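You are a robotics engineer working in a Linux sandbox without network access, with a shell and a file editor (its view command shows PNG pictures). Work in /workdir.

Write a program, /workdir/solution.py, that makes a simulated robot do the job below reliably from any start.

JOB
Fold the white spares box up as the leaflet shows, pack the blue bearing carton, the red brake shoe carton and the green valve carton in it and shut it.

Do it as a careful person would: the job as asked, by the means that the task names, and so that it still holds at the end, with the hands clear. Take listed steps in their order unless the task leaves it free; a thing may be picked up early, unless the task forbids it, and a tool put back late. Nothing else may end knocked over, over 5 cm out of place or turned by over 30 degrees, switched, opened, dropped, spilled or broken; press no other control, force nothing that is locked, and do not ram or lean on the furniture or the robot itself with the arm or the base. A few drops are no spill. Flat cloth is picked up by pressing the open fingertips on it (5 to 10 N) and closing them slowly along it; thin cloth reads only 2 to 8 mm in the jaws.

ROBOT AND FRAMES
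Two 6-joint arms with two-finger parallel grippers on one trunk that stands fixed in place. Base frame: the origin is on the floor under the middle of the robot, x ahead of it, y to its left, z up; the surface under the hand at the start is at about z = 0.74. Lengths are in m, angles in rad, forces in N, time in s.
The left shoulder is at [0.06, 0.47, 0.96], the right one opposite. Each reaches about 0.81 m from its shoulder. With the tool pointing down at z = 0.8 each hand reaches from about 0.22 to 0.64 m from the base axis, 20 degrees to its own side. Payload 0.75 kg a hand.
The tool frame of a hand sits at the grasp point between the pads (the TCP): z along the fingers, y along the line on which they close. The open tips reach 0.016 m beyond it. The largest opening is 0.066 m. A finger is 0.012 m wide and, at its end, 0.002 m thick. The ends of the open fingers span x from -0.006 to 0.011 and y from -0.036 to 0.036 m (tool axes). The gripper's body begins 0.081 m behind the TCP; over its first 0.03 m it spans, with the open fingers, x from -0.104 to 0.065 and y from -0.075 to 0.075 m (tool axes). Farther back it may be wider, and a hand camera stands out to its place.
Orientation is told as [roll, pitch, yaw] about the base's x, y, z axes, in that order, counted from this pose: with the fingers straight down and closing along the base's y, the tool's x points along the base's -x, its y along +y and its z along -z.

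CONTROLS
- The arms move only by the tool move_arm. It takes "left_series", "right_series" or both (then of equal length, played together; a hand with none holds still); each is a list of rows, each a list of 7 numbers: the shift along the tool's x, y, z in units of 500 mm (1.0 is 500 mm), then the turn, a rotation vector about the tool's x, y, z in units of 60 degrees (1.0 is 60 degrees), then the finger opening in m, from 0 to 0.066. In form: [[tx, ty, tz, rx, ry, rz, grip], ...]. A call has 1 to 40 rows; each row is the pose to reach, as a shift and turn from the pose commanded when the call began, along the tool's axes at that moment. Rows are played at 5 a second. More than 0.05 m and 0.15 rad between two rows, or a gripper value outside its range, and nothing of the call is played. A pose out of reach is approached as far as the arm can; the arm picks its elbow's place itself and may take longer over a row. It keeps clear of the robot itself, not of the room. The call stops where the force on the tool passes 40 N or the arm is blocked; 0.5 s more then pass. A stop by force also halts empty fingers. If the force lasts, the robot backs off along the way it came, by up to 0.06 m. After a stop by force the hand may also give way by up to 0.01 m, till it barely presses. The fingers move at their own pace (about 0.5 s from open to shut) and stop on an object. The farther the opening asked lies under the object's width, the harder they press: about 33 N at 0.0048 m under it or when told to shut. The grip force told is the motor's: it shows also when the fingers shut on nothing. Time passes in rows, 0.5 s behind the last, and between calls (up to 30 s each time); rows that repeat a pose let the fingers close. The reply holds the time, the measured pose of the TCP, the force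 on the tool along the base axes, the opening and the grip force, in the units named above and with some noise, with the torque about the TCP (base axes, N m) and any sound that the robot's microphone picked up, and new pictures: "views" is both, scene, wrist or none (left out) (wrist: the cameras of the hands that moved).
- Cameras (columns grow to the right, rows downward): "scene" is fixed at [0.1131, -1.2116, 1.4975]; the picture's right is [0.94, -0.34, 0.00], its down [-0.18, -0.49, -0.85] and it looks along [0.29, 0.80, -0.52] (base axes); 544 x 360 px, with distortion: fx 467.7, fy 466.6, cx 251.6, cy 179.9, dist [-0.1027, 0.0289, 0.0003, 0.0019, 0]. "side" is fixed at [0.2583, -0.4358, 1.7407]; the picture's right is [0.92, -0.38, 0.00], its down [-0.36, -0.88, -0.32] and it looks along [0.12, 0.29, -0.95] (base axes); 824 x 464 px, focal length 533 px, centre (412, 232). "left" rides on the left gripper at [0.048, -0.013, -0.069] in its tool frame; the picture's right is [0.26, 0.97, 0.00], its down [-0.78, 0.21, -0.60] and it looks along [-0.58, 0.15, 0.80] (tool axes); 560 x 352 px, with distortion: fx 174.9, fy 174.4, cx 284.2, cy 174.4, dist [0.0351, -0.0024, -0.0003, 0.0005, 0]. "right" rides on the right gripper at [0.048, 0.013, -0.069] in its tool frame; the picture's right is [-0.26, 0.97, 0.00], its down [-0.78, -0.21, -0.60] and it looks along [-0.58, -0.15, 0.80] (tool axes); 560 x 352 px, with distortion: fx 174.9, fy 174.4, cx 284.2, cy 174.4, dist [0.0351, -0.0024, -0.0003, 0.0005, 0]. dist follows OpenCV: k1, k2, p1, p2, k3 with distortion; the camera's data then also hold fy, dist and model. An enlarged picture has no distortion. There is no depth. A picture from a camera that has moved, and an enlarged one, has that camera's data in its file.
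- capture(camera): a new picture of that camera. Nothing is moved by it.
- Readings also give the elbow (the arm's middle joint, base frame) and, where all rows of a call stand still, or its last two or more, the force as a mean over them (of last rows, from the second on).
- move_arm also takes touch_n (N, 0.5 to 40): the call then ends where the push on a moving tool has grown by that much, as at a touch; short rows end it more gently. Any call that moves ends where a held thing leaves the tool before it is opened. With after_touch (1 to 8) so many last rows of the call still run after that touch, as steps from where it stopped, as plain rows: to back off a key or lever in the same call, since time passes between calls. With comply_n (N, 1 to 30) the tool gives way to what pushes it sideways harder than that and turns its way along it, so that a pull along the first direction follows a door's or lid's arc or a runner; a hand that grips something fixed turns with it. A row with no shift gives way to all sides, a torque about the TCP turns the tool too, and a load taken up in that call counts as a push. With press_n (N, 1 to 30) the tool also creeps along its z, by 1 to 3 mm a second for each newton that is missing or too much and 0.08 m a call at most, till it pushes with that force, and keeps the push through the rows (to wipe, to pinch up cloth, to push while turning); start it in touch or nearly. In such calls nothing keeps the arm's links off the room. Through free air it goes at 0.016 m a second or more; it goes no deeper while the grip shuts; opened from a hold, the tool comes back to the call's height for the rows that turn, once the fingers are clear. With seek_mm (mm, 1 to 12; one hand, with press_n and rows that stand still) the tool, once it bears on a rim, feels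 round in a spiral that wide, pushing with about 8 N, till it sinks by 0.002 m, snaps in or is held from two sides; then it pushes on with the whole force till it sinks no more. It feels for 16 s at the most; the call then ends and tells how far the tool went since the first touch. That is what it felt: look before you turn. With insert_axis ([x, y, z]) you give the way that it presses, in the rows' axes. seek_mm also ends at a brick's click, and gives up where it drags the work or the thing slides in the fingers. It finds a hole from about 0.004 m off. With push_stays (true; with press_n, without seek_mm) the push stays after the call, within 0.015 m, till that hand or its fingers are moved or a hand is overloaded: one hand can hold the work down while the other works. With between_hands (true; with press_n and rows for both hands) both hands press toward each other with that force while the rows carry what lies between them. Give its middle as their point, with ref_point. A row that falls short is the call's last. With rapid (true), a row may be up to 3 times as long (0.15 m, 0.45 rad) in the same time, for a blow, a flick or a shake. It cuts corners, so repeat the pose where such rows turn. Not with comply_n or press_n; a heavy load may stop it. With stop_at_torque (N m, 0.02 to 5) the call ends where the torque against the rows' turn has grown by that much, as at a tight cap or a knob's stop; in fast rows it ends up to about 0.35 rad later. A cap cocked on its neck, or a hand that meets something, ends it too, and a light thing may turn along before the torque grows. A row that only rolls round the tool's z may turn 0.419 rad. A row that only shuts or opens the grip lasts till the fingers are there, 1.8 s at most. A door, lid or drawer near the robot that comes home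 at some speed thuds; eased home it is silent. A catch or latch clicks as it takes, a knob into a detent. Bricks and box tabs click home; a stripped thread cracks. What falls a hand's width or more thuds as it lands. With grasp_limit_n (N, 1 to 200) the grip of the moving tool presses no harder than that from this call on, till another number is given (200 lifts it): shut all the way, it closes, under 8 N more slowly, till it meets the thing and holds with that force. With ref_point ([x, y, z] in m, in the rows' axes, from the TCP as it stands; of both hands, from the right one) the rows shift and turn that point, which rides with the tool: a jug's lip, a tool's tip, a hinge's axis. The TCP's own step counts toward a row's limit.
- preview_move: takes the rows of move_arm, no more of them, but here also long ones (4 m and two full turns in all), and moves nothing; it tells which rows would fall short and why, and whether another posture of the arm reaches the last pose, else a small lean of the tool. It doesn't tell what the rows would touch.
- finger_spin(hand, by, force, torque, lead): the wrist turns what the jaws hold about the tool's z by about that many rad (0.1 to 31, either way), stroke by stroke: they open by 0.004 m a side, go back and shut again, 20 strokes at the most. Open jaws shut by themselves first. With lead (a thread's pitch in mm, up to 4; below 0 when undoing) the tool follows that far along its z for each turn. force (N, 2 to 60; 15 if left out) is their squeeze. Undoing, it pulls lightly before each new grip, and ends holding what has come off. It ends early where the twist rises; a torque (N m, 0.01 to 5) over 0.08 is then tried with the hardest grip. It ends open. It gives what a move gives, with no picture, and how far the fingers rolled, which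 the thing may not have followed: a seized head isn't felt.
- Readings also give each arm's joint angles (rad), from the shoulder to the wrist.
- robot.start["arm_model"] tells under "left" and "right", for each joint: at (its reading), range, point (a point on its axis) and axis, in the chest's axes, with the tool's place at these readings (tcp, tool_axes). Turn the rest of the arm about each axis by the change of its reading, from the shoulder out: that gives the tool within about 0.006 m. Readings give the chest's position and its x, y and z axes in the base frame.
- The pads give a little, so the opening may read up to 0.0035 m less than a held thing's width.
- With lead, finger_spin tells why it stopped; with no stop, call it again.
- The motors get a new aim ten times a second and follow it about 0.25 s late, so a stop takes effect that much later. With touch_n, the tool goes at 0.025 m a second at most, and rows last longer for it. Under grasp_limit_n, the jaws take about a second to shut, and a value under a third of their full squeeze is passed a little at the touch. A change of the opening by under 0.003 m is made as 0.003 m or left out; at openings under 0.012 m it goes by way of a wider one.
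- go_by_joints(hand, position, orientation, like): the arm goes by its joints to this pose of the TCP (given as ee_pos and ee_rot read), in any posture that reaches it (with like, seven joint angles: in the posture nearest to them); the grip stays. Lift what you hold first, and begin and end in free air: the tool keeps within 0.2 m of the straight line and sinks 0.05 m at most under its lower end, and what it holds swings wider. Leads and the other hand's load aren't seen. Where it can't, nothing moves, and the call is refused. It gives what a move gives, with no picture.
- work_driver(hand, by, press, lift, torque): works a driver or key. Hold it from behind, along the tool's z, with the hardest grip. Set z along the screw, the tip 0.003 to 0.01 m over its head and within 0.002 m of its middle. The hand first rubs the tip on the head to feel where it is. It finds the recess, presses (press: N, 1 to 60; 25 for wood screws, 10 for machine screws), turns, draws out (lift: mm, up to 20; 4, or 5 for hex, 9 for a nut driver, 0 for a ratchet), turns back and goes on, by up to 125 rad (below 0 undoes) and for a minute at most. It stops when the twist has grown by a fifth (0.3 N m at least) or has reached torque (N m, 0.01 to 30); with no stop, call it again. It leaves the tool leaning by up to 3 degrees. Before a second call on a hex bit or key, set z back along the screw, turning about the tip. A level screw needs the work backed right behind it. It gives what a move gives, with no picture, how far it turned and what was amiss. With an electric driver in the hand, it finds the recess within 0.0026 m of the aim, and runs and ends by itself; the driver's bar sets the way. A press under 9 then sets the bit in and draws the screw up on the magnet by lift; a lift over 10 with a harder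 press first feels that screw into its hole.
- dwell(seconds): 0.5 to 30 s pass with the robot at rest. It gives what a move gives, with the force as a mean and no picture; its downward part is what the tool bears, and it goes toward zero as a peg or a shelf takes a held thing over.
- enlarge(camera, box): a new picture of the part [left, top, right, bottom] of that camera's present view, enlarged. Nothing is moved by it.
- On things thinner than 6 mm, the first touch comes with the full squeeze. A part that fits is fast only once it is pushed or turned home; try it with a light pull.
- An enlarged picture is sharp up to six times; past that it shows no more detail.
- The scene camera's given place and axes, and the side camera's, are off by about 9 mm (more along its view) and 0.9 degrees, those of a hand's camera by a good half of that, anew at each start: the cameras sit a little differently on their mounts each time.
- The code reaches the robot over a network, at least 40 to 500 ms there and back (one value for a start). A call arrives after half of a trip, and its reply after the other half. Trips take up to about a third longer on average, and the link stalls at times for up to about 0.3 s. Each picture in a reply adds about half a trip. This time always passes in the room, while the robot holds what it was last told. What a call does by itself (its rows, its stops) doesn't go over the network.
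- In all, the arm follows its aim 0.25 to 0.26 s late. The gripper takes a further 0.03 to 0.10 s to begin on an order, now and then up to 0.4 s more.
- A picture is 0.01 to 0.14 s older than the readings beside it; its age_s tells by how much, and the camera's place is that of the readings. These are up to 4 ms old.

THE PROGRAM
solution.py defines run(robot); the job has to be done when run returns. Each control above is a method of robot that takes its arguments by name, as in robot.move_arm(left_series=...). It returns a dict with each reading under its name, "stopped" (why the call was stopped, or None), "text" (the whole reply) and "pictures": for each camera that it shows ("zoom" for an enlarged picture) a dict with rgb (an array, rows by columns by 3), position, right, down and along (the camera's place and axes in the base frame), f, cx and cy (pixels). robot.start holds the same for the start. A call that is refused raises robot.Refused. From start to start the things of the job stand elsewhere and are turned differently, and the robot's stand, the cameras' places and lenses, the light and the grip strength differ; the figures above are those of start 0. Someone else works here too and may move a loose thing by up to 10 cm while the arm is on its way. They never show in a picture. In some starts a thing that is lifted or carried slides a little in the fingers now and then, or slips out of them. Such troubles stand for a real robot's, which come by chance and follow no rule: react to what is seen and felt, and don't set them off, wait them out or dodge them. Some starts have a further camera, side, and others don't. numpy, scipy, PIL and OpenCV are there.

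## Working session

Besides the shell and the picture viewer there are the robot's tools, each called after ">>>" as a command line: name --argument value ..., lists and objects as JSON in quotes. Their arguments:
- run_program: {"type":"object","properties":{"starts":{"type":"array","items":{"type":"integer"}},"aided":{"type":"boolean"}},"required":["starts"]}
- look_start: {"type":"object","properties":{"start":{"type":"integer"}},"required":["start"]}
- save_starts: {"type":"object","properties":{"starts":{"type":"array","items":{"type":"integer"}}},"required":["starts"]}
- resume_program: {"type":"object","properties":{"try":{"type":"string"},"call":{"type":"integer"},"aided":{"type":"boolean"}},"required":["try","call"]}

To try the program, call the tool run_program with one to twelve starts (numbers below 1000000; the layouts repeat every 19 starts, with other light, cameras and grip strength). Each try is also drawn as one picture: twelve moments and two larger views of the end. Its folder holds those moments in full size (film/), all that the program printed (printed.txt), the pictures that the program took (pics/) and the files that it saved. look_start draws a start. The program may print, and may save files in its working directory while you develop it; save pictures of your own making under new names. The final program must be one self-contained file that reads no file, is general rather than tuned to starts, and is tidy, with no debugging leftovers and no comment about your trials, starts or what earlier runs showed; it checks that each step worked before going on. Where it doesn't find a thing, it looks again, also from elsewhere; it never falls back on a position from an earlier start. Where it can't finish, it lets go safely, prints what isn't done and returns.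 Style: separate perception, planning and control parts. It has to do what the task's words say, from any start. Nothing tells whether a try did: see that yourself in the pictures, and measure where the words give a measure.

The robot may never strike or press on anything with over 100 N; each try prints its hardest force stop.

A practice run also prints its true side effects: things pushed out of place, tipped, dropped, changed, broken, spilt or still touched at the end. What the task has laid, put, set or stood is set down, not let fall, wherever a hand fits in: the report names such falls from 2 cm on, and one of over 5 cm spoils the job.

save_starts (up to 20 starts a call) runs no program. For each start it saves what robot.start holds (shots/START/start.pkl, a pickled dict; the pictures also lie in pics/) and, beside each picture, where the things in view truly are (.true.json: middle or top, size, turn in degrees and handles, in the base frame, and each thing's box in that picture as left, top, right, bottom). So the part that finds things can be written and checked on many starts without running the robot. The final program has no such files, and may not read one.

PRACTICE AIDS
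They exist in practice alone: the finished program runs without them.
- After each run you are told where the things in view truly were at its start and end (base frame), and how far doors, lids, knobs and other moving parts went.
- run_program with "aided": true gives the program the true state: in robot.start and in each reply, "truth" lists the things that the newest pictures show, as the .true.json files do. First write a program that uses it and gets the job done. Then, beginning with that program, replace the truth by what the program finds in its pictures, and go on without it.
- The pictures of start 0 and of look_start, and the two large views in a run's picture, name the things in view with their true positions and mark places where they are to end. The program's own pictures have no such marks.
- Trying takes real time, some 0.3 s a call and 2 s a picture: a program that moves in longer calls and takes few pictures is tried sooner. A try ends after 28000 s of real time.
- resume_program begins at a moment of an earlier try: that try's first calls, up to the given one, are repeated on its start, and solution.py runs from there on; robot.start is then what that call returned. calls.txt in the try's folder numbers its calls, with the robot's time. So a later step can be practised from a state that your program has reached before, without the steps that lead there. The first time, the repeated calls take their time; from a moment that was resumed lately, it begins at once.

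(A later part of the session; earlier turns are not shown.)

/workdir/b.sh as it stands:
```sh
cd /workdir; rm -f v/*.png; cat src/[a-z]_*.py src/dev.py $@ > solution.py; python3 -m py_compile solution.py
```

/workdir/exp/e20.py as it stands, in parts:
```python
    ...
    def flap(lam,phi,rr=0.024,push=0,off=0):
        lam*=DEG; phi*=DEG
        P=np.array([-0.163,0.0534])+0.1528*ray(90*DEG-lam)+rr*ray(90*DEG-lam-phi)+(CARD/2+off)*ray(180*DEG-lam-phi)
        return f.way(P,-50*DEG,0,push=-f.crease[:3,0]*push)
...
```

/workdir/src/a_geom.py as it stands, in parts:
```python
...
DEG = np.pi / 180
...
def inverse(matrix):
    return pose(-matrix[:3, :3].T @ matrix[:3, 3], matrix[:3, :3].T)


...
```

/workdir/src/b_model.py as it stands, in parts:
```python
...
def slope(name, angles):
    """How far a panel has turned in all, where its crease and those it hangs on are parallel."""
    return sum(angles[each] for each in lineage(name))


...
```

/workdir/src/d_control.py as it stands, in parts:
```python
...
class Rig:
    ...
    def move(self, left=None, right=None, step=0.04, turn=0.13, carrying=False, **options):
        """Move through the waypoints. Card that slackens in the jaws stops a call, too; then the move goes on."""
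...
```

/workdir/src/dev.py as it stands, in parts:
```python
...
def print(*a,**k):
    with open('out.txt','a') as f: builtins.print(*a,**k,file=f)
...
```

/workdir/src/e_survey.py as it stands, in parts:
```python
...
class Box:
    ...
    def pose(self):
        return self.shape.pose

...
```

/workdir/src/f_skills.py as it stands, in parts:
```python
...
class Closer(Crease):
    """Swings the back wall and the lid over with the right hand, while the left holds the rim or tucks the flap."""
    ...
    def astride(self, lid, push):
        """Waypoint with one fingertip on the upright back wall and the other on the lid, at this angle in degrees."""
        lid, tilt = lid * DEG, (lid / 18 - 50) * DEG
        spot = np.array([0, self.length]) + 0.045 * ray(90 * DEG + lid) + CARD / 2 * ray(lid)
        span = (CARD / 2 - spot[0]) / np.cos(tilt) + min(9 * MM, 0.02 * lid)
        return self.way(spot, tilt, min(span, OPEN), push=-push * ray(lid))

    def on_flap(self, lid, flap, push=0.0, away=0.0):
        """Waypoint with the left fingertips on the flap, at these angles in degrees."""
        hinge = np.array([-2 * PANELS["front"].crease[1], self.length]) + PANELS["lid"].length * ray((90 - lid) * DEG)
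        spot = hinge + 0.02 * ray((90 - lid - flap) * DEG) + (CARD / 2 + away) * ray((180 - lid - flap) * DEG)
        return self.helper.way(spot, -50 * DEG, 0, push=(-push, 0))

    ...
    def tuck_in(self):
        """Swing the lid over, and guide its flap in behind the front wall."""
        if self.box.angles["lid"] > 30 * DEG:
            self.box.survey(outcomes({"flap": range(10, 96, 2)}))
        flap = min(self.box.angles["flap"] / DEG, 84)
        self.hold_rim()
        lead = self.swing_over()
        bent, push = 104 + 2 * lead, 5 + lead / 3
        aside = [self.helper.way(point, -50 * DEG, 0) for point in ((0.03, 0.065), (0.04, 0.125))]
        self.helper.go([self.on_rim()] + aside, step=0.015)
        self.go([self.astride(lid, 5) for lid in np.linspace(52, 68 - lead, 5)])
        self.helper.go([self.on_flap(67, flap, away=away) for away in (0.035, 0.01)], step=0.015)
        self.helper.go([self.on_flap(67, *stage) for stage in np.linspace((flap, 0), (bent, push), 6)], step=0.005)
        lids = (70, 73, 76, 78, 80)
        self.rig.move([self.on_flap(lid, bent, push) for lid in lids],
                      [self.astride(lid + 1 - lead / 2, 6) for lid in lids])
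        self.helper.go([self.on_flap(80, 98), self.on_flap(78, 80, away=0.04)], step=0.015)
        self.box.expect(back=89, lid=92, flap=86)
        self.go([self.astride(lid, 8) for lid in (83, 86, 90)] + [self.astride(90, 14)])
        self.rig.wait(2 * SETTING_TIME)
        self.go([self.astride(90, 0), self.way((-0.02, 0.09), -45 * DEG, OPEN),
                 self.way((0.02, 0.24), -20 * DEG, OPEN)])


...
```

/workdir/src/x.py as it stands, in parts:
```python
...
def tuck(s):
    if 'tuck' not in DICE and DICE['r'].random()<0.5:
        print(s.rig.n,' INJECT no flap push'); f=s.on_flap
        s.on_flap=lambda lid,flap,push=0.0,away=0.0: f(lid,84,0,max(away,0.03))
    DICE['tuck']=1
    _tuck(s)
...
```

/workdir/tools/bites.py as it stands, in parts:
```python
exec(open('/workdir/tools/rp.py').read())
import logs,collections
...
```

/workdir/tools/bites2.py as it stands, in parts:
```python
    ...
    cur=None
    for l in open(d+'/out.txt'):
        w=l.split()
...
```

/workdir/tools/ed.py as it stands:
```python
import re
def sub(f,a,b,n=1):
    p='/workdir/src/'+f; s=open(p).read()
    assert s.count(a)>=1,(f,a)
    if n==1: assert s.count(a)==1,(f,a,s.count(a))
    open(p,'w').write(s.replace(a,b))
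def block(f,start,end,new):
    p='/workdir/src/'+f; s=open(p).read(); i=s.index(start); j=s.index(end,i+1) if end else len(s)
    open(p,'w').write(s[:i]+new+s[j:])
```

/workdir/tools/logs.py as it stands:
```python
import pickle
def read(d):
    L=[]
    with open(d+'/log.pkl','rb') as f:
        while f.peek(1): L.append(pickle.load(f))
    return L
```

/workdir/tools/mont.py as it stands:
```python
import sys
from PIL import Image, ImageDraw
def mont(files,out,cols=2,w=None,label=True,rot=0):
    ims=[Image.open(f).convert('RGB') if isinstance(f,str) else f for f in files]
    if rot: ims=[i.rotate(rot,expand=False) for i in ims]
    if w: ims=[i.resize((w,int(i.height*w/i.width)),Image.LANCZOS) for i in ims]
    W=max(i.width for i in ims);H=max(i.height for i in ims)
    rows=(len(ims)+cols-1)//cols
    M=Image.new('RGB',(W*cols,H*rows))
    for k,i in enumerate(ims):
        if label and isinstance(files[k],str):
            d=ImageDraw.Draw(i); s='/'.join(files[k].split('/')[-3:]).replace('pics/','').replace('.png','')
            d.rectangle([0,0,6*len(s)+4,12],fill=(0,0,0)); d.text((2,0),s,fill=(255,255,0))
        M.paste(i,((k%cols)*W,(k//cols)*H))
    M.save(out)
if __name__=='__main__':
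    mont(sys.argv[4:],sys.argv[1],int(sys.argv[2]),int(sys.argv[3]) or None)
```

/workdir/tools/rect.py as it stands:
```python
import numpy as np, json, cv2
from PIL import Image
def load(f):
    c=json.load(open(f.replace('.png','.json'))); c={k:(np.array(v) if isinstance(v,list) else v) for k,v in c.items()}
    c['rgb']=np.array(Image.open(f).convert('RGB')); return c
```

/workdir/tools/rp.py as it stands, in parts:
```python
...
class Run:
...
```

```bash
cd /workdir && head -3 runs/078_start315/out.txt; cat > /tmp/q.py <<'E'
exec(open('/workdir/tools/rp.py').read())
import logs
print('run  slope@aside @68 @near @bent @down | flap@bent @down | top | box dy(true-believed) | right z err')
for d in sorted(glob.glob('/workdir/runs/05[4-9]*')+glob.glob('/workdir/runs/06[0129]*')):
    try: L=logs.read(d); T=open(d+'/out.txt').read(); R=Run(d)
    except Exception: continue
    m=re.search(r'== shut call (\d+)',T)
    if not m or '== find_box' not in T: continue
    I=[i for i,e in enumerate(L) if e['n']>int(m[1]) and e['name']=='dwell' and e['kw']['seconds']==8]
    if not I or 'INJECT no' in T: continue
    S=L[I[0]-7:I[0]-2]; sl=lambda e:(e['ang']['back']+e['ang']['lid'])/DEG-90
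    e=S[2]; dy=(inverse(e['box'][0])@R.gauge@e['B'])[1,3]*1000
    print(d[-12:].replace('start',''),*['%.0f'%sl(e) for e in S],'|',*['%.0f'%(e['ang']['flap']/DEG) for e in S[2:]],'| %.0f | %.0f'%(e['ang']['top']/DEG,dy))
E
python3 /tmp/q.py
```

```text
box 0.384 -0.084 11.3 {'back': 90.5, 'flap': 85.0, 'top': 82.2, 'lid': 70.2, 'fbe': 90.1, 'nbe': 90.1, 'front': 89.5, 'inner': 96.9, 'ffe': 89.6, 'nfe': 89.6, 'fw': 87.4, 'nw': 87.3}
left [  0.4  77.4 101.7] [-4.4  6.8  3.6] 0.0
right [ -1.2 -59.8  44.6] [-7.5 -3.9  7. ] 0.0654
run  slope@aside @68 @near @bent @down | flap@bent @down | top | box dy(true-believed) | right z err
/054_19 48 50 67 67 81 | 84 104 103 | 79 | 2
/054_21 47 50 68 68 81 | 84 102 102 | 78 | -0
/054_23 48 49 68 68 81 | 86 105 106 | 80 | 3
/054_27 49 50 67 67 80 | 86 105 102 | 79 | 2
/054_29 50 51 68 68 82 | 87 110 108 | 77 | 1
/054_31 49 50 67 67 82 | 87 105 100 | 79 | 1
/054_32 48 51 69 69 83 | 85 106 103 | 78 | -0
/054_33 48 49 65 66 79 | 86 102 102 | 80 | 1
/054_34 47 49 66 66 80 | 86 107 109 | 79 | 2
/054_35 49 51 68 69 84 | 85 100 98 | 78 | 2
/054_36 47 48 66 67 81 | 87 105 106 | 80 | 3
057_101 48 50 66 66 80 | 84 104 106 | 86 | 0
057_112 46 48 64 65 79 | 86 104 106 | 83 | 1
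/057_28 46 48 65 65 79 | 87 103 105 | 86 | 2
/057_39 48 49 66 66 82 | 86 105 107 | 84 | 2
/057_41 46 49 66 66 80 | 84 105 106 | 87 | 2
/057_43 48 49 66 66 79 | 84 101 105 | 86 | 1
/057_44 49 51 66 66 80 | 86 105 107 | 86 | 0
/057_45 49 51 66 67 80 | 84 104 103 | 86 | 0
/057_49 50 51 66 66 80 | 84 103 104 | 86 | 1
/057_56 46 47 66 66 81 | 86 105 107 | 85 | 3
/057_57 48 49 65 65 80 | 84 108 109 | 84 | 3
/057_70 49 50 69 70 82 | 85 104 103 | 85 | 1
058_207 45 47 64 65 76 | 86 108 114 | 84 | 4
058_209 49 49 66 66 82 | 86 109 109 | 84 | 3
062_216 47 48 65 66 80 | 85 108 107 | 85 | 2
062_219 48 50 66 66 80 | 85 105 104 | 84 | 1
069_301 49 66 67 67 82 | 87 109 106 | 85 | 1
069_302 49 67 68 68 81 | 85 104 105 | 85 | 2
069_313 50 67 67 67 82 | 86 106 106 | 85 | 1
069_315 50 68 68 69 82 | 86 106 104 | 86 | 2
069_316 50 67 68 68 81 | 86 110 109 | 85 | 2
069_318 50 67 68 69 82 | 84 103 99 | 86 | 1
```

```bash
cd /workdir && sed -E 's/(red|green|blue) \[[^]]*\] [-0-9.]+( tilt [0-9]+)?//g' runs/065_start220/out.txt | cut -c1-150 | head -22
```

```text
== shut call 624 wall 0 cpu 1
625 t1434 box 0.386 -0.084 11.4   
628  LOOK True 300/323 err(-0.5 2.0 0.4) flap 53/53
629 t1442 l(1 95 85) e(1 -0 2) g7.0/0
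631 t1446 l(1 80 51) e(1 -0 -3) g8.4/4
632 t1450 r(1 -291 102) e(1 1 0) g0.0/24
633 t1456 r(-0 -67 61) e(-0 1 -1) g61.0/0 back 83 lid 61
634 t1458 r(-0 -66 61) e(-0 2 -2) g61.0/0
635 t1461 l(-1 122 126) e(-1 1 -1) g0.0/26
636 t1463 r(-4 -59 49) e(-4 6 -5) g65.1/1 box 0.385 -0.082 11.3 back 85 lid 72 
637 t1465 l(-1 82 115) e(-1 -0 1) g0.0/25
638 t1467 l(-3 57 97) e(-3 -3 3) g0.0/26 flap 102
639 t1469 l(-5 61 65) e(-5 -4 3) g0.0/26 r(-1 -60 38) e(-1 1 -4) g65.9/3 box 0.386 -0.085 12.2 lid 83 flap 106 
640 t1471 l(-2 113 83) e(-2 -1 -1) g0.0/26 back 87 lid 85 flap 92
641 t1473 r(1 -60 29) e(1 0 -4) g65.9/3 lid 94 flap 86
643 t1485 r(-1 -133 227) e(-1 -0 -3) g65.1/0
647  LOOK True 273/276 err(0.4 0.7 0.2) back 88/88 lid 97/95 flap 53/85 fs 93/90
648 t1502 r(-0 -34 88) e(-0 -2 -3) g0.0/26
649 t1505 r(1 -33 50) e(1 -1 -2) g0.0/26 F23
651 t1513 r(-0 -34 77) e(-0 -2 -4) g0.0/26
655  LOOK True 291/295 err(-0.3 0.3 0.2) back 88/88 lid 96/95 flap 53/85 fs 94/90
656 t1527 l(0 397 275) e(-0 1 5) g65.9/0
```

```bash
cd /workdir && cat > /tmp/e1.py <<'E'
exec(open('/workdir/tools/ed.py').read())
sub('f_skills.py','np.linspace(52, 68 - lead, 5)','np.linspace(52, 65 - lead, 5)')
sub('f_skills.py','''        lids = (70, 73, 76, 78, 80)
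        self.rig.move([self.on_flap(lid, bent, push) for lid in lids],
                      [self.astride(lid + 1 - lead / 2, 6) for lid in lids])
''','''        self.rig.move([self.on_flap(lid, bent, push) for lid in np.linspace(70, 80, 5)],
                      [self.astride(lid, 6) for lid in np.linspace(68 - 0.8 * lead, 80.5 - lead / 2, 5)])
''')
E
python3 /tmp/e1.py; cat > /tmp/x2.py <<'E'

DICE={}
_tuck=Closer.tuck_in
def tuck(s):
    if 'tuck' not in DICE and int(abs(s.box.pose[0,3])*1e7)%2:
        print(s.rig.n,' INJECT no flap push'); f=s.on_flap
        s.on_flap=lambda lid,flap,push=0.0,away=0.0: f(lid,84,0,max(away,0.03))
    DICE['tuck']=1
    _tuck(s)
Closer.tuck_in=tuck
E
sh b.sh /tmp/x2.py; cat > /workdir/tools/tucks.py <<'E'
exec(open('/workdir/tools/rp.py').read())
import logs
print('run  slope@near @bent @down @released @pressed | flap@near @bent @down @released @pressed')
for d in sorted(glob.glob('/workdir/runs/%s_*'%sys.argv[1])):
    L=logs.read(d); T=open(d+'/out.txt').read(); m=re.search(r'== shut call (\d+)',T)
    if not m: continue
    for k,i in enumerate(i for i,e in enumerate(L) if e['n']>int(m[1]) and {'left_series','right_series'}<=set(e['kw']) and e['kw']['left_series'][-1][6]==0):
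        S=L[i-2:i+3]; sl=lambda e:(e['ang']['back']+e['ang']['lid'])/DEG-90
        print(d[-3:],k,'inj' if k==0 and 'INJECT no' in T else '   ',*['%.0f'%sl(e) for e in S],'|',*['%.0f'%(e['ang']['flap']/DEG) for e in S])
E
```

```text
(no output)
```

>>> run_program --starts '[401,403,405,406,407,413,416]' --aided true

```text
start 401: the program ran to its end; ended at 1321 s after 615 calls; force stops 0; side effects: none; picture: runs/079_start401/film.png
truly, at the start (base frame, m): white spares box middle [0.447, -0.09, 0.741], turned -178.0 degrees; blue bearing carton middle [0.384, 0.256, 0.749], turned 119.0 degrees; white spares box inside top [0.447, -0.092, 0.743], turned -178.0 degrees; red brake shoe carton middle [0.655, 0.271, 0.749], turned -70.0 degrees; green valve carton middle [0.486, 0.228, 0.749], turned -70.0 degrees; white spares box right side middle [0.319, -0.095, 0.741], turned to 0.0 degrees (shut 90.0, open 0.0); grey hip guide middle [0.335, 0.372, 0.781], turned -90.0 degrees; white spares box right front ear middle [0.315, 0.012, 0.741], turned to -0.0 degrees (shut 90.0, open 0.0); white spares box right back ear middle [0.324, -0.203, 0.741], turned to 0.0 degrees (shut 90.0, open 0.0); grey hip guide middle [0.48, 0.372, 0.781], turned -90.0 degrees; white spares box inner wall middle [0.44, 0.077, 0.741], turned to -0.0 degrees (shut 90.0, open 0.0); white spares box front wall middle [0.443, 0.018, 0.741], turned to -0.0 degrees (shut 90.0, open 0.0); white spares box wall top middle [0.441, 0.048, 0.741], turned to -0.0 degrees (shut 90.0, open 0.0); white spares box back wall middle [0.451, -0.198, 0.741], turned to -0.0 degrees (shut 90.0, open 0.0); green foam cell middle [0.31, 0.445, 0.768], turned -88.0 degrees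; yellow foam cell middle [0.393, 0.445, 0.762], turned -88.0 degrees
truly, at the end (base frame, m): white spares box middle [0.388, -0.083, 0.741], turned -168.0 degrees; blue bearing carton middle [0.351, -0.064, 0.752], turned 102.0 degrees; white spares box inside top [0.389, -0.084, 0.743], turned -168.0 degrees; red brake shoe carton middle [0.418, -0.062, 0.752], turned -78.0 degrees; green valve carton middle [0.375, -0.127, 0.752], turned -78.0 degrees; white spares box lid middle [0.39, -0.09, 0.791], turned to 94.7 degrees (shut 90.0, open 0.0); white spares box wall top middle [0.372, -0.006, 0.795], turned to 84.5 degrees (shut 90.0, open 0.0); white spares box inner wall middle [0.373, -0.01, 0.769], turned to 94.7 degrees (shut 90.0, open 0.0); white spares box lid flap middle [0.374, -0.014, 0.766], turned to 85.1 degrees (shut 90.0, open 0.0); white spares box front wall middle [0.371, -0.003, 0.768], turned to 89.5 degrees (shut 90.0, open 0.0); white spares box right lid wing middle [0.294, -0.108, 0.771], turned to 88.1 degrees (shut 90.0, open 0.0); white spares box right side middle [0.289, -0.104, 0.768], turned to 89.7 degrees (shut 90.0, open 0.0); white spares box right front ear middle [0.301, -0.021, 0.768], turned to 89.6 degrees (shut 90.0, open 0.0); white spares box back wall middle [0.406, -0.163, 0.768], turned to 87.8 degrees (shut 90.0, open 0.0); white spares box right back ear middle [0.334, -0.174, 0.768], turned to 89.6 degrees (shut 90.0, open 0.0); white spares box left lid wing middle [0.485, -0.067, 0.771], turned to 88.1 degrees (shut 90.0, open 0.0)
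truly, parts that move: white spares box right side turns from 90 (shut) to 0 (open) degrees: 0 at the start, 0 to 144.7 on the way, 89.7 at the end; white spares box right front ear turns from 90 (shut) to 0 (open) degrees: -0 at the start, -19.3 to 153.5 on the way, 89.6 at the end; white spares box right back ear turns from 90 (shut) to 0 (open) degrees: 0 at the start, -19.5 to 153.7 on the way, 89.6 at the end; white spares box inner wall turns from 90 (shut) to 0 (open) degrees: -0 at the start, -0 to 138.3 on the way, 94.7 at the end; white spares box front wall turns from 90 (shut) to 0 (open) degrees: -0 at the start, -3.7 to 90.7 on the way, 89.5 at the end; white spares box wall top turns from 90 (shut) to 0 (open) degrees: -0 at the start, -0.5 to 86.8 on the way, 84.5 at the end; white spares box back wall turns from 90 (shut) to 0 (open) degrees: -0 at the start, -0.5 to 90.5 on the way, 87.8 at the end; white spares box right lid wing turns from 90 (shut) to 0 (open) degrees: 0 at the start, 0 to 146.2 on the way, 88.1 at the end

start 403: the program ran to its end; ended at 1253 s after 643 calls; force stops 0; side effects: none; picture: runs/079_start403/film.png
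truly, at the start (base frame, m): white spares box middle [0.382, -0.072, 0.741], turned -168.0 degrees; blue bearing carton middle [0.297, 0.164, 0.749], turned 71.0 degrees; white spares box inside top [0.382, -0.073, 0.743], turned -168.0 degrees; red brake shoe carton middle [0.452, 0.236, 0.749], turned 125.0 degrees; green valve carton middle [0.654, 0.217, 0.749], turned 50.0 degrees; grey hip guide middle [0.335, 0.372, 0.781], turned -90.0 degrees; white spares box right side middle [0.257, -0.099, 0.741], turned to 0.0 degrees (shut 90.0, open 0.0); white spares box right front ear middle [0.234, 0.006, 0.741], turned to -0.0 degrees (shut 90.0, open 0.0); white spares box front wall middle [0.359, 0.034, 0.741], turned to -0.0 degrees (shut 90.0, open 0.0); grey hip guide middle [0.48, 0.372, 0.781], turned -90.0 degrees; white spares box wall top middle [0.352, 0.063, 0.741], turned to -0.0 degrees (shut 90.0, open 0.0); white spares box inner wall middle [0.346, 0.092, 0.741], turned to -0.0 degrees (shut 90.0, open 0.0); white spares box right back ear middle [0.28, -0.204, 0.741], turned to 0.0 degrees (shut 90.0, open 0.0); white spares box back wall middle [0.405, -0.178, 0.741], turned to -0.0 degrees (shut 90.0, open 0.0); green foam cell middle [0.31, 0.445, 0.768], turned -88.0 degrees; yellow foam cell middle [0.393, 0.445, 0.762], turned -88.0 degrees
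truly, at the end (base frame, m): white spares box middle [0.388, -0.076, 0.741], turned -169.0 degrees; blue bearing carton middle [0.349, -0.051, 0.752], turned 101.0 degrees; white spares box inside top [0.388, -0.078, 0.743], turned -169.0 degrees; red brake shoe carton middle [0.414, -0.05, 0.752], turned 101.0 degrees; green valve carton middle [0.373, -0.117, 0.752], turned 101.0 degrees; white spares box lid middle [0.389, -0.083, 0.791], turned to 94.6 degrees (shut 90.0, open 0.0); white spares box wall top middle [0.372, 0.001, 0.795], turned to 83.9 degrees (shut 90.0, open 0.0); white spares box inner wall middle [0.373, -0.003, 0.769], turned to 95.2 degrees (shut 90.0, open 0.0); white spares box lid flap middle [0.374, -0.007, 0.766], turned to 85.2 degrees (shut 90.0, open 0.0); white spares box front wall middle [0.372, 0.004, 0.768], turned to 89.5 degrees (shut 90.0, open 0.0); white spares box right lid wing middle [0.292, -0.099, 0.771], turned to 88.1 degrees (shut 90.0, open 0.0); white spares box right side middle [0.288, -0.095, 0.768], turned to 89.7 degrees (shut 90.0, open 0.0); white spares box right front ear middle [0.301, -0.013, 0.768], turned to 89.6 degrees (shut 90.0, open 0.0); white spares box back wall middle [0.403, -0.157, 0.768], turned to 87.9 degrees (shut 90.0, open 0.0); white spares box right back ear middle [0.332, -0.167, 0.768], turned to 89.7 degrees (shut 90.0, open 0.0); white spares box left lid wing middle [0.484, -0.062, 0.771], turned to 88.1 degrees (shut 90.0, open 0.0)
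truly, parts that move: white spares box right side turns from 90 (shut) to 0 (open) degrees: 0 at the start, 0 to 144.4 on the way, 89.7 at the end; white spares box right front ear turns from 90 (shut) to 0 (open) degrees: -0 at the start, -18.7 to 153.5 on the way, 89.6 at the end; white spares box front wall turns from 90 (shut) to 0 (open) degrees: -0 at the start, -2.1 to 90.6 on the way, 89.5 at the end; white spares box wall top turns from 90 (shut) to 0 (open) degrees: -0 at the start, -0.2 to 87.2 on the way, 83.9 at the end; white spares box inner wall turns from 90 (shut) to 0 (open) degrees: -0 at the start, -0 to 137.4 on the way, 95.2 at the end; white spares box right back ear turns from 90 (shut) to 0 (open) degrees: 0 at the start, -18.9 to 154 on the way, 89.7 at the end; white spares box back wall turns from 90 (shut) to 0 (open) degrees: -0 at the start, -0.2 to 90.5 on the way, 87.9 at the end; white spares box right lid wing turns from 90 (shut) to 0 (open) degrees: 0 at the start, 0 to 145.4 on the way, 88.1 at the end

start 405: the program ran to its end; ended at 1581 s after 748 calls; force stops 5, the hardest at 40 N; side effects: none; picture: runs/079_start405/film.png
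truly, at the start (base frame, m): white spares box middle [0.465, -0.078, 0.741], turned -167.0 degrees; blue bearing carton middle [0.474, 0.309, 0.749], turned 86.0 degrees; white spares box inside top [0.466, -0.08, 0.743], turned -167.0 degrees; red brake shoe carton middle [0.422, 0.231, 0.749], turned -10.0 degrees; green valve carton middle [0.639, 0.15, 0.749], turned 103.0 degrees; grey hip guide middle [0.385, 0.422, 0.781], turned -90.0 degrees; grey hip guide middle [0.53, 0.422, 0.781], turned -90.0 degrees; white spares box inner wall middle [0.427, 0.085, 0.741], turned to -0.0 degrees (shut 90.0, open 0.0); white spares box right side middle [0.341, -0.107, 0.741], turned to 0.0 degrees (shut 90.0, open 0.0); green foam cell middle [0.36, 0.495, 0.768], turned -88.0 degrees; white spares box right front ear middle [0.316, -0.002, 0.741], turned to -0.0 degrees (shut 90.0, open 0.0); white spares box wall top middle [0.434, 0.057, 0.741], turned to -0.0 degrees (shut 90.0, open 0.0); yellow foam cell middle [0.443, 0.495, 0.762], turned -88.0 degrees; white spares box front wall middle [0.441, 0.027, 0.741], turned to -0.0 degrees (shut 90.0, open 0.0); green foam cell middle [0.526, 0.495, 0.768], turned -87.0 degrees; white spares box right back ear middle [0.365, -0.212, 0.741], turned to 0.0 degrees (shut 90.0, open 0.0)
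truly, at the end (base frame, m): white spares box middle [0.373, -0.04, 0.741], turned -172.0 degrees; blue bearing carton middle [0.337, -0.013, 0.752], turned 97.0 degrees; white spares box inside top [0.374, -0.041, 0.743], turned -172.0 degrees; red brake shoe carton middle [0.402, -0.014, 0.752], turned -80.0 degrees; green valve carton middle [0.356, -0.081, 0.752], turned 97.0 degrees; white spares box lid flap middle [0.396, -0.201, 0.929], turned to 84.8 degrees (shut 90.0, open 0.0); white spares box lid middle [0.394, -0.189, 0.849], turned to 20.0 degrees (shut 90.0, open 0.0); white spares box right lid wing middle [0.291, -0.187, 0.86], turned to 76.8 degrees (shut 90.0, open 0.0); white spares box left lid wing middle [0.489, -0.158, 0.86], turned to 85.9 degrees (shut 90.0, open 0.0); white spares box back wall middle [0.387, -0.139, 0.76], turned to 45.3 degrees (shut 90.0, open 0.0); white spares box right back ear middle [0.312, -0.127, 0.769], turned to 89.7 degrees (shut 90.0, open 0.0); grey hip guide middle [0.385, 0.422, 0.781], turned -90.0 degrees; white spares box left back ear middle [0.456, -0.107, 0.769], turned to 89.6 degrees (shut 90.0, open 0.0); white spares box right side middle [0.272, -0.054, 0.768], turned to 88.8 degrees (shut 90.0, open 0.0); green foam cell middle [0.36, 0.495, 0.768], turned -88.0 degrees; white spares box left side middle [0.474, -0.025, 0.768], turned to 89.0 degrees (shut 90.0, open 0.0)
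truly, parts that move: white spares box inner wall turns from 90 (shut) to 0 (open) degrees: -0 at the start, -0 to 137.1 on the way, 95.5 at the end; white spares box right side turns from 90 (shut) to 0 (open) degrees: 0 at the start, 0 to 137.4 on the way, 88.8 at the end; white spares box right front ear turns from 90 (shut) to 0 (open) degrees: -0 at the start, -4.1 to 153.6 on the way, 89.8 at the end; white spares box wall top turns from 90 (shut) to 0 (open) degrees: -0 at the start, -0.4 to 87.9 on the way, 83.7 at the end; white spares box front wall turns from 90 (shut) to 0 (open) degrees: -0 at the start, -1.8 to 91.5 on the way, 89.5 at the end; white spares box right back ear turns from 90 (shut) to 0 (open) degrees: 0 at the start, -4.2 to 154.1 on the way, 89.7 at the end; white spares box back wall turns from 90 (shut) to 0 (open) degrees: -0 at the start, -0.8 to 90.7 on the way, 45.3 at the end; white spares box right lid wing turns from 90 (shut) to 0 (open) degrees: 0 at the start, 0 to 146.6 on the way, 76.8 at the end

start 406: the program ran to its end; ended at 1197 s after 630 calls; force stops 1, the hardest at 40 N; side effects: none; picture: runs/079_start406/film.png
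truly, at the start (base frame, m): white spares box middle [0.401, -0.135, 0.741], turned -159.0 degrees; blue bearing carton middle [0.592, 0.085, 0.749], turned -136.0 degrees; white spares box inside top [0.402, -0.137, 0.743], turned -159.0 degrees; red brake shoe carton middle [0.37, 0.16, 0.749], turned 50.0 degrees; green valve carton middle [0.483, 0.133, 0.749], turned 67.0 degrees; white spares box right side middle [0.281, -0.18, 0.741], turned to 0.0 degrees (shut 90.0, open 0.0); white spares box back wall middle [0.44, -0.236, 0.741], turned to -0.0 degrees (shut 90.0, open 0.0); white spares box right back ear middle [0.32, -0.281, 0.741], turned to 0.0 degrees (shut 90.0, open 0.0); white spares box front wall middle [0.363, -0.034, 0.741], turned to -0.0 degrees (shut 90.0, open 0.0); white spares box right front ear middle [0.244, -0.079, 0.741], turned to -0.0 degrees (shut 90.0, open 0.0); white spares box wall top middle [0.353, -0.006, 0.741], turned to -0.0 degrees (shut 90.0, open 0.0); white spares box left side middle [0.521, -0.09, 0.741], turned to 0.0 degrees (shut 90.0, open 0.0); white spares box left back ear middle [0.559, -0.19, 0.741], turned to 0.0 degrees (shut 90.0, open 0.0); white spares box inner wall middle [0.342, 0.022, 0.741], turned to -0.0 degrees (shut 90.0, open 0.0); grey hip guide middle [0.335, 0.272, 0.781], turned -90.0 degrees; white spares box lid middle [0.476, -0.333, 0.741], turned to 0.0 degrees (shut 90.0, open 0.0)
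truly, at the end (base frame, m): white spares box middle [0.369, -0.089, 0.741], turned -170.0 degrees; blue bearing carton middle [0.333, -0.065, 0.752], turned -79.0 degrees; white spares box inside top [0.369, -0.09, 0.743], turned -170.0 degrees; red brake shoe carton middle [0.397, -0.063, 0.752], turned 100.0 degrees; green valve carton middle [0.354, -0.127, 0.752], turned 100.0 degrees; white spares box lid middle [0.37, -0.096, 0.794], turned to 92.7 degrees (shut 90.0, open 0.0); white spares box wall top middle [0.355, -0.011, 0.795], turned to 87.2 degrees (shut 90.0, open 0.0); white spares box lid flap middle [0.356, -0.02, 0.771], turned to 87.0 degrees (shut 90.0, open 0.0); white spares box inner wall middle [0.355, -0.015, 0.769], turned to 92.0 degrees (shut 90.0, open 0.0); white spares box right lid wing middle [0.273, -0.11, 0.774], turned to 88.0 degrees (shut 90.0, open 0.0); white spares box front wall middle [0.354, -0.008, 0.768], turned to 89.5 degrees (shut 90.0, open 0.0); white spares box right side middle [0.269, -0.107, 0.768], turned to 89.6 degrees (shut 90.0, open 0.0); white spares box back wall middle [0.384, -0.17, 0.768], turned to 87.6 degrees (shut 90.0, open 0.0); white spares box right back ear middle [0.312, -0.179, 0.768], turned to 89.5 degrees (shut 90.0, open 0.0); white spares box left lid wing middle [0.466, -0.075, 0.774], turned to 88.0 degrees (shut 90.0, open 0.0); white spares box left front ear middle [0.426, 0.002, 0.768], turned to 89.6 degrees (shut 90.0, open 0.0)
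truly, parts that move: white spares box right side turns from 90 (shut) to 0 (open) degrees: 0 at the start, 0 to 145.3 on the way, 89.6 at the end; white spares box back wall turns from 90 (shut) to 0 (open) degrees: -0 at the start, -1.2 to 90.5 on the way, 87.6 at the end; white spares box right back ear turns from 90 (shut) to 0 (open) degrees: 0 at the start, -21.3 to 153.8 on the way, 89.5 at the end; white spares box front wall turns from 90 (shut) to 0 (open) degrees: -0 at the start, -2.3 to 90.9 on the way, 89.5 at the end; white spares box right front ear turns from 90 (shut) to 0 (open) degrees: -0 at the start, -21.1 to 154.1 on the way, 89.6 at the end; white spares box wall top turns from 90 (shut) to 0 (open) degrees: -0 at the start, -0.2 to 89.5 on the way, 87.2 at the end; white spares box left side turns from 90 (shut) to 0 (open) degrees: 0 at the start, 0 to 145.4 on the way, 89.6 at the end; white spares box left back ear turns from 90 (shut) to 0 (open) degrees: 0 at the start, -21.4 to 154 on the way, 89.5 at the end

start 407: the program ran to its end; ended at 1262 s after 660 calls; force stops 0; side effects: none; picture: runs/079_start407/film.png
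truly, at the start (base frame, m): white spares box middle [0.379, -0.065, 0.741], turned 176.0 degrees; blue bearing carton middle [0.342, 0.287, 0.749], turned -153.0 degrees; white spares box inside top [0.378, -0.066, 0.743], turned 176.0 degrees; red brake shoe carton middle [0.615, 0.103, 0.749], turned 151.0 degrees; green valve carton middle [0.647, 0.198, 0.749], turned -63.0 degrees; white spares box back wall middle [0.371, -0.173, 0.741], turned to -0.0 degrees (shut 90.0, open 0.0); white spares box right side middle [0.251, -0.056, 0.741], turned to 0.0 degrees (shut 90.0, open 0.0); white spares box right back ear middle [0.243, -0.163, 0.741], turned to 0.0 degrees (shut 90.0, open 0.0); white spares box front wall middle [0.386, 0.043, 0.741], turned to -0.0 degrees (shut 90.0, open 0.0); white spares box lid middle [0.364, -0.275, 0.741], turned to 0.0 degrees (shut 90.0, open 0.0); white spares box left side middle [0.506, -0.073, 0.741], turned to 0.0 degrees (shut 90.0, open 0.0); white spares box right front ear middle [0.258, 0.052, 0.741], turned to -0.0 degrees (shut 90.0, open 0.0); white spares box left back ear middle [0.499, -0.181, 0.741], turned to 0.0 degrees (shut 90.0, open 0.0); white spares box right lid wing middle [0.247, -0.271, 0.741], turned to 0.0 degrees (shut 90.0, open 0.0); white spares box wall top middle [0.388, 0.073, 0.741], turned to -0.0 degrees (shut 90.0, open 0.0); white spares box inner wall middle [0.39, 0.103, 0.741], turned to -0.0 degrees (shut 90.0, open 0.0)
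truly, at the end (base frame, m): white spares box middle [0.382, -0.085, 0.741], turned -168.0 degrees; blue bearing carton middle [0.346, -0.067, 0.752], turned 101.0 degrees; white spares box inside top [0.382, -0.087, 0.743], turned -168.0 degrees; red brake shoe carton middle [0.411, -0.065, 0.752], turned 101.0 degrees; green valve carton middle [0.367, -0.125, 0.752], turned -79.0 degrees; white spares box lid middle [0.383, -0.092, 0.791], turned to 94.6 degrees (shut 90.0, open 0.0); white spares box wall top middle [0.366, -0.008, 0.795], turned to 84.4 degrees (shut 90.0, open 0.0); white spares box inner wall middle [0.367, -0.012, 0.769], turned to 94.8 degrees (shut 90.0, open 0.0); white spares box lid flap middle [0.368, -0.016, 0.766], turned to 85.2 degrees (shut 90.0, open 0.0); white spares box front wall middle [0.365, -0.005, 0.768], turned to 89.5 degrees (shut 90.0, open 0.0); white spares box right lid wing middle [0.287, -0.109, 0.771], turned to 88.1 degrees (shut 90.0, open 0.0); white spares box right side middle [0.282, -0.105, 0.768], turned to 89.7 degrees (shut 90.0, open 0.0); white spares box right front ear middle [0.295, -0.023, 0.768], turned to 89.6 degrees (shut 90.0, open 0.0); white spares box back wall middle [0.398, -0.166, 0.768], turned to 87.8 degrees (shut 90.0, open 0.0); white spares box right back ear middle [0.327, -0.176, 0.768], turned to 89.5 degrees (shut 90.0, open 0.0); white spares box left lid wing middle [0.478, -0.07, 0.771], turned to 88.1 degrees (shut 90.0, open 0.0)
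truly, parts that move: white spares box back wall turns from 90 (shut) to 0 (open) degrees: -0 at the start, -0.3 to 90.5 on the way, 87.8 at the end; white spares box right side turns from 90 (shut) to 0 (open) degrees: 0 at the start, 0 to 144.3 on the way, 89.7 at the end; white spares box right back ear turns from 90 (shut) to 0 (open) degrees: 0 at the start, -18.7 to 153.3 on the way, 89.5 at the end; white spares box front wall turns from 90 (shut) to 0 (open) degrees: -0 at the start, -1.4 to 90.8 on the way, 89.5 at the end; white spares box lid turns from 90 (shut) to 0 (open) degrees: 0 at the start, -0.4 to 94.7 on the way, 94.6 at the end; white spares box left side turns from 90 (shut) to 0 (open) degrees: 0 at the start, 0 to 143 on the way, 89.7 at the end; white spares box right front ear turns from 90 (shut) to 0 (open) degrees: -0 at the start, -18.4 to 154 on the way, 89.6 at the end; white spares box left back ear turns from 90 (shut) to 0 (open) degrees: 0 at the start, -14.7 to 154.4 on the way, 89.6 at the end

start 413: the program ran to its end; ended at 1313 s after 663 calls; force stops 0; side effects: none; picture: runs/079_start413/film.png
truly, at the start (base frame, m): white spares box middle [0.412, -0.08, 0.741], turned -178.0 degrees; blue bearing carton middle [0.394, 0.205, 0.749], turned -106.0 degrees; white spares box inside top [0.412, -0.081, 0.743], turned -178.0 degrees; red brake shoe carton middle [0.492, 0.198, 0.749], turned 65.0 degrees; green valve carton middle [0.638, 0.104, 0.749], turned 80.0 degrees; white spares box right side middle [0.284, -0.083, 0.741], turned to 0.0 degrees (shut 90.0, open 0.0); white spares box right back ear middle [0.287, -0.191, 0.741], turned to 0.0 degrees (shut 90.0, open 0.0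); white spares box back wall middle [0.415, -0.188, 0.741], turned to -0.0 degrees (shut 90.0, open 0.0); white spares box right front ear middle [0.281, 0.024, 0.741], turned to -0.0 degrees (shut 90.0, open 0.0); white spares box front wall middle [0.409, 0.029, 0.741], turned to -0.0 degrees (shut 90.0, open 0.0); grey hip guide middle [0.335, 0.272, 0.781], turned -90.0 degrees; white spares box wall top middle [0.408, 0.058, 0.741], turned to -0.0 degrees (shut 90.0, open 0.0); white spares box inner wall middle [0.407, 0.088, 0.741], turned to -0.0 degrees (shut 90.0, open 0.0); white spares box left side middle [0.54, -0.076, 0.741], turned to 0.0 degrees (shut 90.0, open 0.0); grey hip guide middle [0.48, 0.272, 0.781], turned -90.0 degrees; green foam cell middle [0.31, 0.345, 0.768], turned -88.0 degrees
truly, at the end (base frame, m): white spares box middle [0.378, -0.084, 0.741], turned -169.0 degrees; blue bearing carton middle [0.342, -0.065, 0.752], turned -79.0 degrees; white spares box inside top [0.379, -0.086, 0.743], turned -169.0 degrees; red brake shoe carton middle [0.408, -0.063, 0.752], turned 102.0 degrees; green valve carton middle [0.366, -0.131, 0.752], turned 101.0 degrees; white spares box lid middle [0.379, -0.09, 0.791], turned to 93.4 degrees (shut 90.0, open 0.0); white spares box wall top middle [0.363, -0.007, 0.795], turned to 83.6 degrees (shut 90.0, open 0.0); white spares box inner wall middle [0.364, -0.011, 0.769], turned to 95.5 degrees (shut 90.0, open 0.0); white spares box lid flap middle [0.365, -0.015, 0.766], turned to 86.7 degrees (shut 90.0, open 0.0); white spares box front wall middle [0.362, -0.004, 0.768], turned to 89.5 degrees (shut 90.0, open 0.0); white spares box right lid wing middle [0.283, -0.107, 0.771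], turned to 88.1 degrees (shut 90.0, open 0.0); white spares box right side middle [0.278, -0.104, 0.768], turned to 89.6 degrees (shut 90.0, open 0.0); white spares box right front ear middle [0.292, -0.021, 0.768], turned to 89.6 degrees (shut 90.0, open 0.0); white spares box back wall middle [0.394, -0.165, 0.768], turned to 89.1 degrees (shut 90.0, open 0.0); white spares box right back ear middle [0.322, -0.175, 0.768], turned to 89.8 degrees (shut 90.0, open 0.0); white spares box left lid wing middle [0.475, -0.069, 0.771], turned to 88.1 degrees (shut 90.0, open 0.0)
truly, parts that move: white spares box right side turns from 90 (shut) to 0 (open) degrees: 0 at the start, 0 to 144.5 on the way, 89.6 at the end; white spares box right back ear turns from 90 (shut) to 0 (open) degrees: 0 at the start, -19.1 to 154.4 on the way, 89.8 at the end; white spares box back wall turns from 90 (shut) to 0 (open) degrees: -0 at the start, -0.6 to 90.5 on the way, 89.1 at the end; white spares box right front ear turns from 90 (shut) to 0 (open) degrees: -0 at the start, -18.9 to 153.6 on the way, 89.6 at the end; white spares box front wall turns from 90 (shut) to 0 (open) degrees: -0 at the start, -3.2 to 91 on the way, 89.5 at the end; white spares box wall top turns from 90 (shut) to 0 (open) degrees: -0 at the start, -0.4 to 85.7 on the way, 83.6 at the end; white spares box inner wall turns from 90 (shut) to 0 (open) degrees: -0 at the start, -0 to 136.5 on the way, 95.5 at the end; white spares box left side turns from 90 (shut) to 0 (open) degrees: 0 at the start, 0 to 144.9 on the way, 89.6 at the end

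start 416: the program ran to its end; ended at 1210 s after 629 calls; force stops 0; side effects: none; picture: runs/079_start416/film.png
truly, at the start (base frame, m): white spares box middle [0.455, -0.188, 0.741], turned -178.0 degrees; blue bearing carton middle [0.502, 0.142, 0.749], turned -167.0 degrees; white spares box inside top [0.455, -0.19, 0.743], turned -178.0 degrees; red brake shoe carton middle [0.394, 0.109, 0.749], turned -108.0 degrees; green valve carton middle [0.281, 0.011, 0.749], turned 119.0 degrees; white spares box right side middle [0.327, -0.193, 0.741], turned to 0.0 degrees (shut 90.0, open 0.0); grey hip guide middle [0.335, 0.272, 0.781], turned -90.0 degrees; white spares box right back ear middle [0.331, -0.3, 0.741], turned to 0.0 degrees (shut 90.0, open 0.0); white spares box back wall middle [0.458, -0.297, 0.741], turned to -0.0 degrees (shut 90.0, open 0.0); white spares box inner wall middle [0.449, -0.021, 0.741], turned to -0.0 degrees (shut 90.0, open 0.0); white spares box right front ear middle [0.323, -0.085, 0.741], turned to -0.0 degrees (shut 90.0, open 0.0); grey hip guide middle [0.48, 0.272, 0.781], turned -90.0 degrees; white spares box wall top middle [0.45, -0.05, 0.741], turned to -0.0 degrees (shut 90.0, open 0.0); white spares box front wall middle [0.451, -0.08, 0.741], turned to -0.0 degrees (shut 90.0, open 0.0); white spares box right lid wing middle [0.345, -0.407, 0.741], turned to 0.0 degrees (shut 90.0, open 0.0); green foam cell middle [0.31, 0.345, 0.768], turned -88.0 degrees
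truly, at the end (base frame, m): white spares box middle [0.383, -0.085, 0.741], turned -170.0 degrees; blue bearing carton middle [0.346, -0.061, 0.752], turned 100.0 degrees; white spares box inside top [0.383, -0.086, 0.743], turned -170.0 degrees; red brake shoe carton middle [0.412, -0.063, 0.752], turned -81.0 degrees; green valve carton middle [0.368, -0.133, 0.752], turned 100.0 degrees; white spares box lid middle [0.384, -0.091, 0.791], turned to 93.5 degrees (shut 90.0, open 0.0); white spares box wall top middle [0.369, -0.008, 0.795], turned to 85.2 degrees (shut 90.0, open 0.0); white spares box inner wall middle [0.369, -0.011, 0.769], turned to 94.0 degrees (shut 90.0, open 0.0); white spares box lid flap middle [0.37, -0.015, 0.766], turned to 86.5 degrees (shut 90.0, open 0.0); white spares box front wall middle [0.368, -0.004, 0.768], turned to 89.5 degrees (shut 90.0, open 0.0); white spares box right lid wing middle [0.287, -0.106, 0.771], turned to 88.1 degrees (shut 90.0, open 0.0); white spares box right front ear middle [0.298, -0.02, 0.768], turned to 89.6 degrees (shut 90.0, open 0.0); white spares box right side middle [0.283, -0.103, 0.768], turned to 89.6 degrees (shut 90.0, open 0.0); white spares box back wall middle [0.397, -0.166, 0.768], turned to 89.0 degrees (shut 90.0, open 0.0); white spares box right back ear middle [0.325, -0.175, 0.768], turned to 89.6 degrees (shut 90.0, open 0.0); white spares box left lid wing middle [0.479, -0.071, 0.771], turned to 88.1 degrees (shut 90.0, open 0.0)
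truly, parts that move: white spares box right side turns from 90 (shut) to 0 (open) degrees: 0 at the start, 0 to 143.7 on the way, 89.6 at the end; white spares box right back ear turns from 90 (shut) to 0 (open) degrees: 0 at the start, -16.9 to 153.7 on the way, 89.6 at the end; white spares box back wall turns from 90 (shut) to 0 (open) degrees: -0 at the start, -0.7 to 90.5 on the way, 89 at the end; white spares box inner wall turns from 90 (shut) to 0 (open) degrees: -0 at the start, -0 to 136.7 on the way, 94 at the end; white spares box right front ear turns from 90 (shut) to 0 (open) degrees: -0 at the start, -16.7 to 152.8 on the way, 89.6 at the end; white spares box wall top turns from 90 (shut) to 0 (open) degrees: -0 at the start, -0.3 to 87.8 on the way, 85.2 at the end; white spares box front wall turns from 90 (shut) to 0 (open) degrees: -0 at the start, -1.4 to 90.7 on the way, 89.5 at the end; white spares box right lid wing turns from 90 (shut) to 0 (open) degrees: 0 at the start, 0 to 145.8 on the way, 88.1 at the end
```

```bash
cd /workdir && python3 tools/tucks.py 079; grep -H -E "afresh|Stopped|folded" runs/079_*/out.txt | cut -c15-140 | sed 's#/out.txt:Starting this step afresh##'
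```

```text
run  slope@near @bent @down @released @pressed | flap@near @bent @down @released @pressed
401 0 inj 63 63 73 73 73 | 86 86 86 86 86
401 1     63 63 76 80 92 | 62 108 120 93 85
403 0 inj 65 65 73 73 86 | 86 86 86 86 41
403 1     64 64 77 80 92 | 61 108 117 93 85
405 0     40 40 40 40 40 | 85 85 85 85 85
405 1     41 41 41 41 40 | 85 85 85 85 85
405 2     41 41 41 41 40 | 85 85 85 85 85
405 3     41 41 40 40 40 | 85 85 85 85 85
406 0     65 65 81 83 92 | 86 101 103 93 87
407 0 inj 66 66 73 73 86 | 86 86 85 85 38
407 1     64 64 77 80 92 | 55 105 114 93 85
413 0     63 63 78 80 92 | 85 106 110 95 86
416 0     63 63 77 78 92 | 81 101 105 96 86
401/out.txt:The box is folded, packed and shut.
403/out.txt:The box is folded, packed and shut.
405: stopped in row 6 (right hand): the force on the tool passed its limit at 40 N (the read
405: stopped in row 3 (right hand): the force on the tool passed its limit at 40 N (the read
405: stopped in row 2 (right hand): the force on the tool passed its limit at 40 N (the read
405: stopped in row 3 (right hand): the force on the tool passed its limit at 40 N (the read
405: stopped in row 5 (right hand): the force on the tool passed its limit at 40 N (the read
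405/out.txt:Stopped, as the card does not stay as it should: back, lid. Not done: shutting the box.
406: stopped in row 1 (right hand): the force on the tool passed its limit at 40 N (the read
406: the box seems to have moved
406/out.txt:The box is folded, packed and shut.
407: the blue carton is not in the jaws
407/out.txt:The box is folded, packed and shut.
413/out.txt:The box is folded, packed and shut.
416/out.txt:The box is folded, packed and shut.
```

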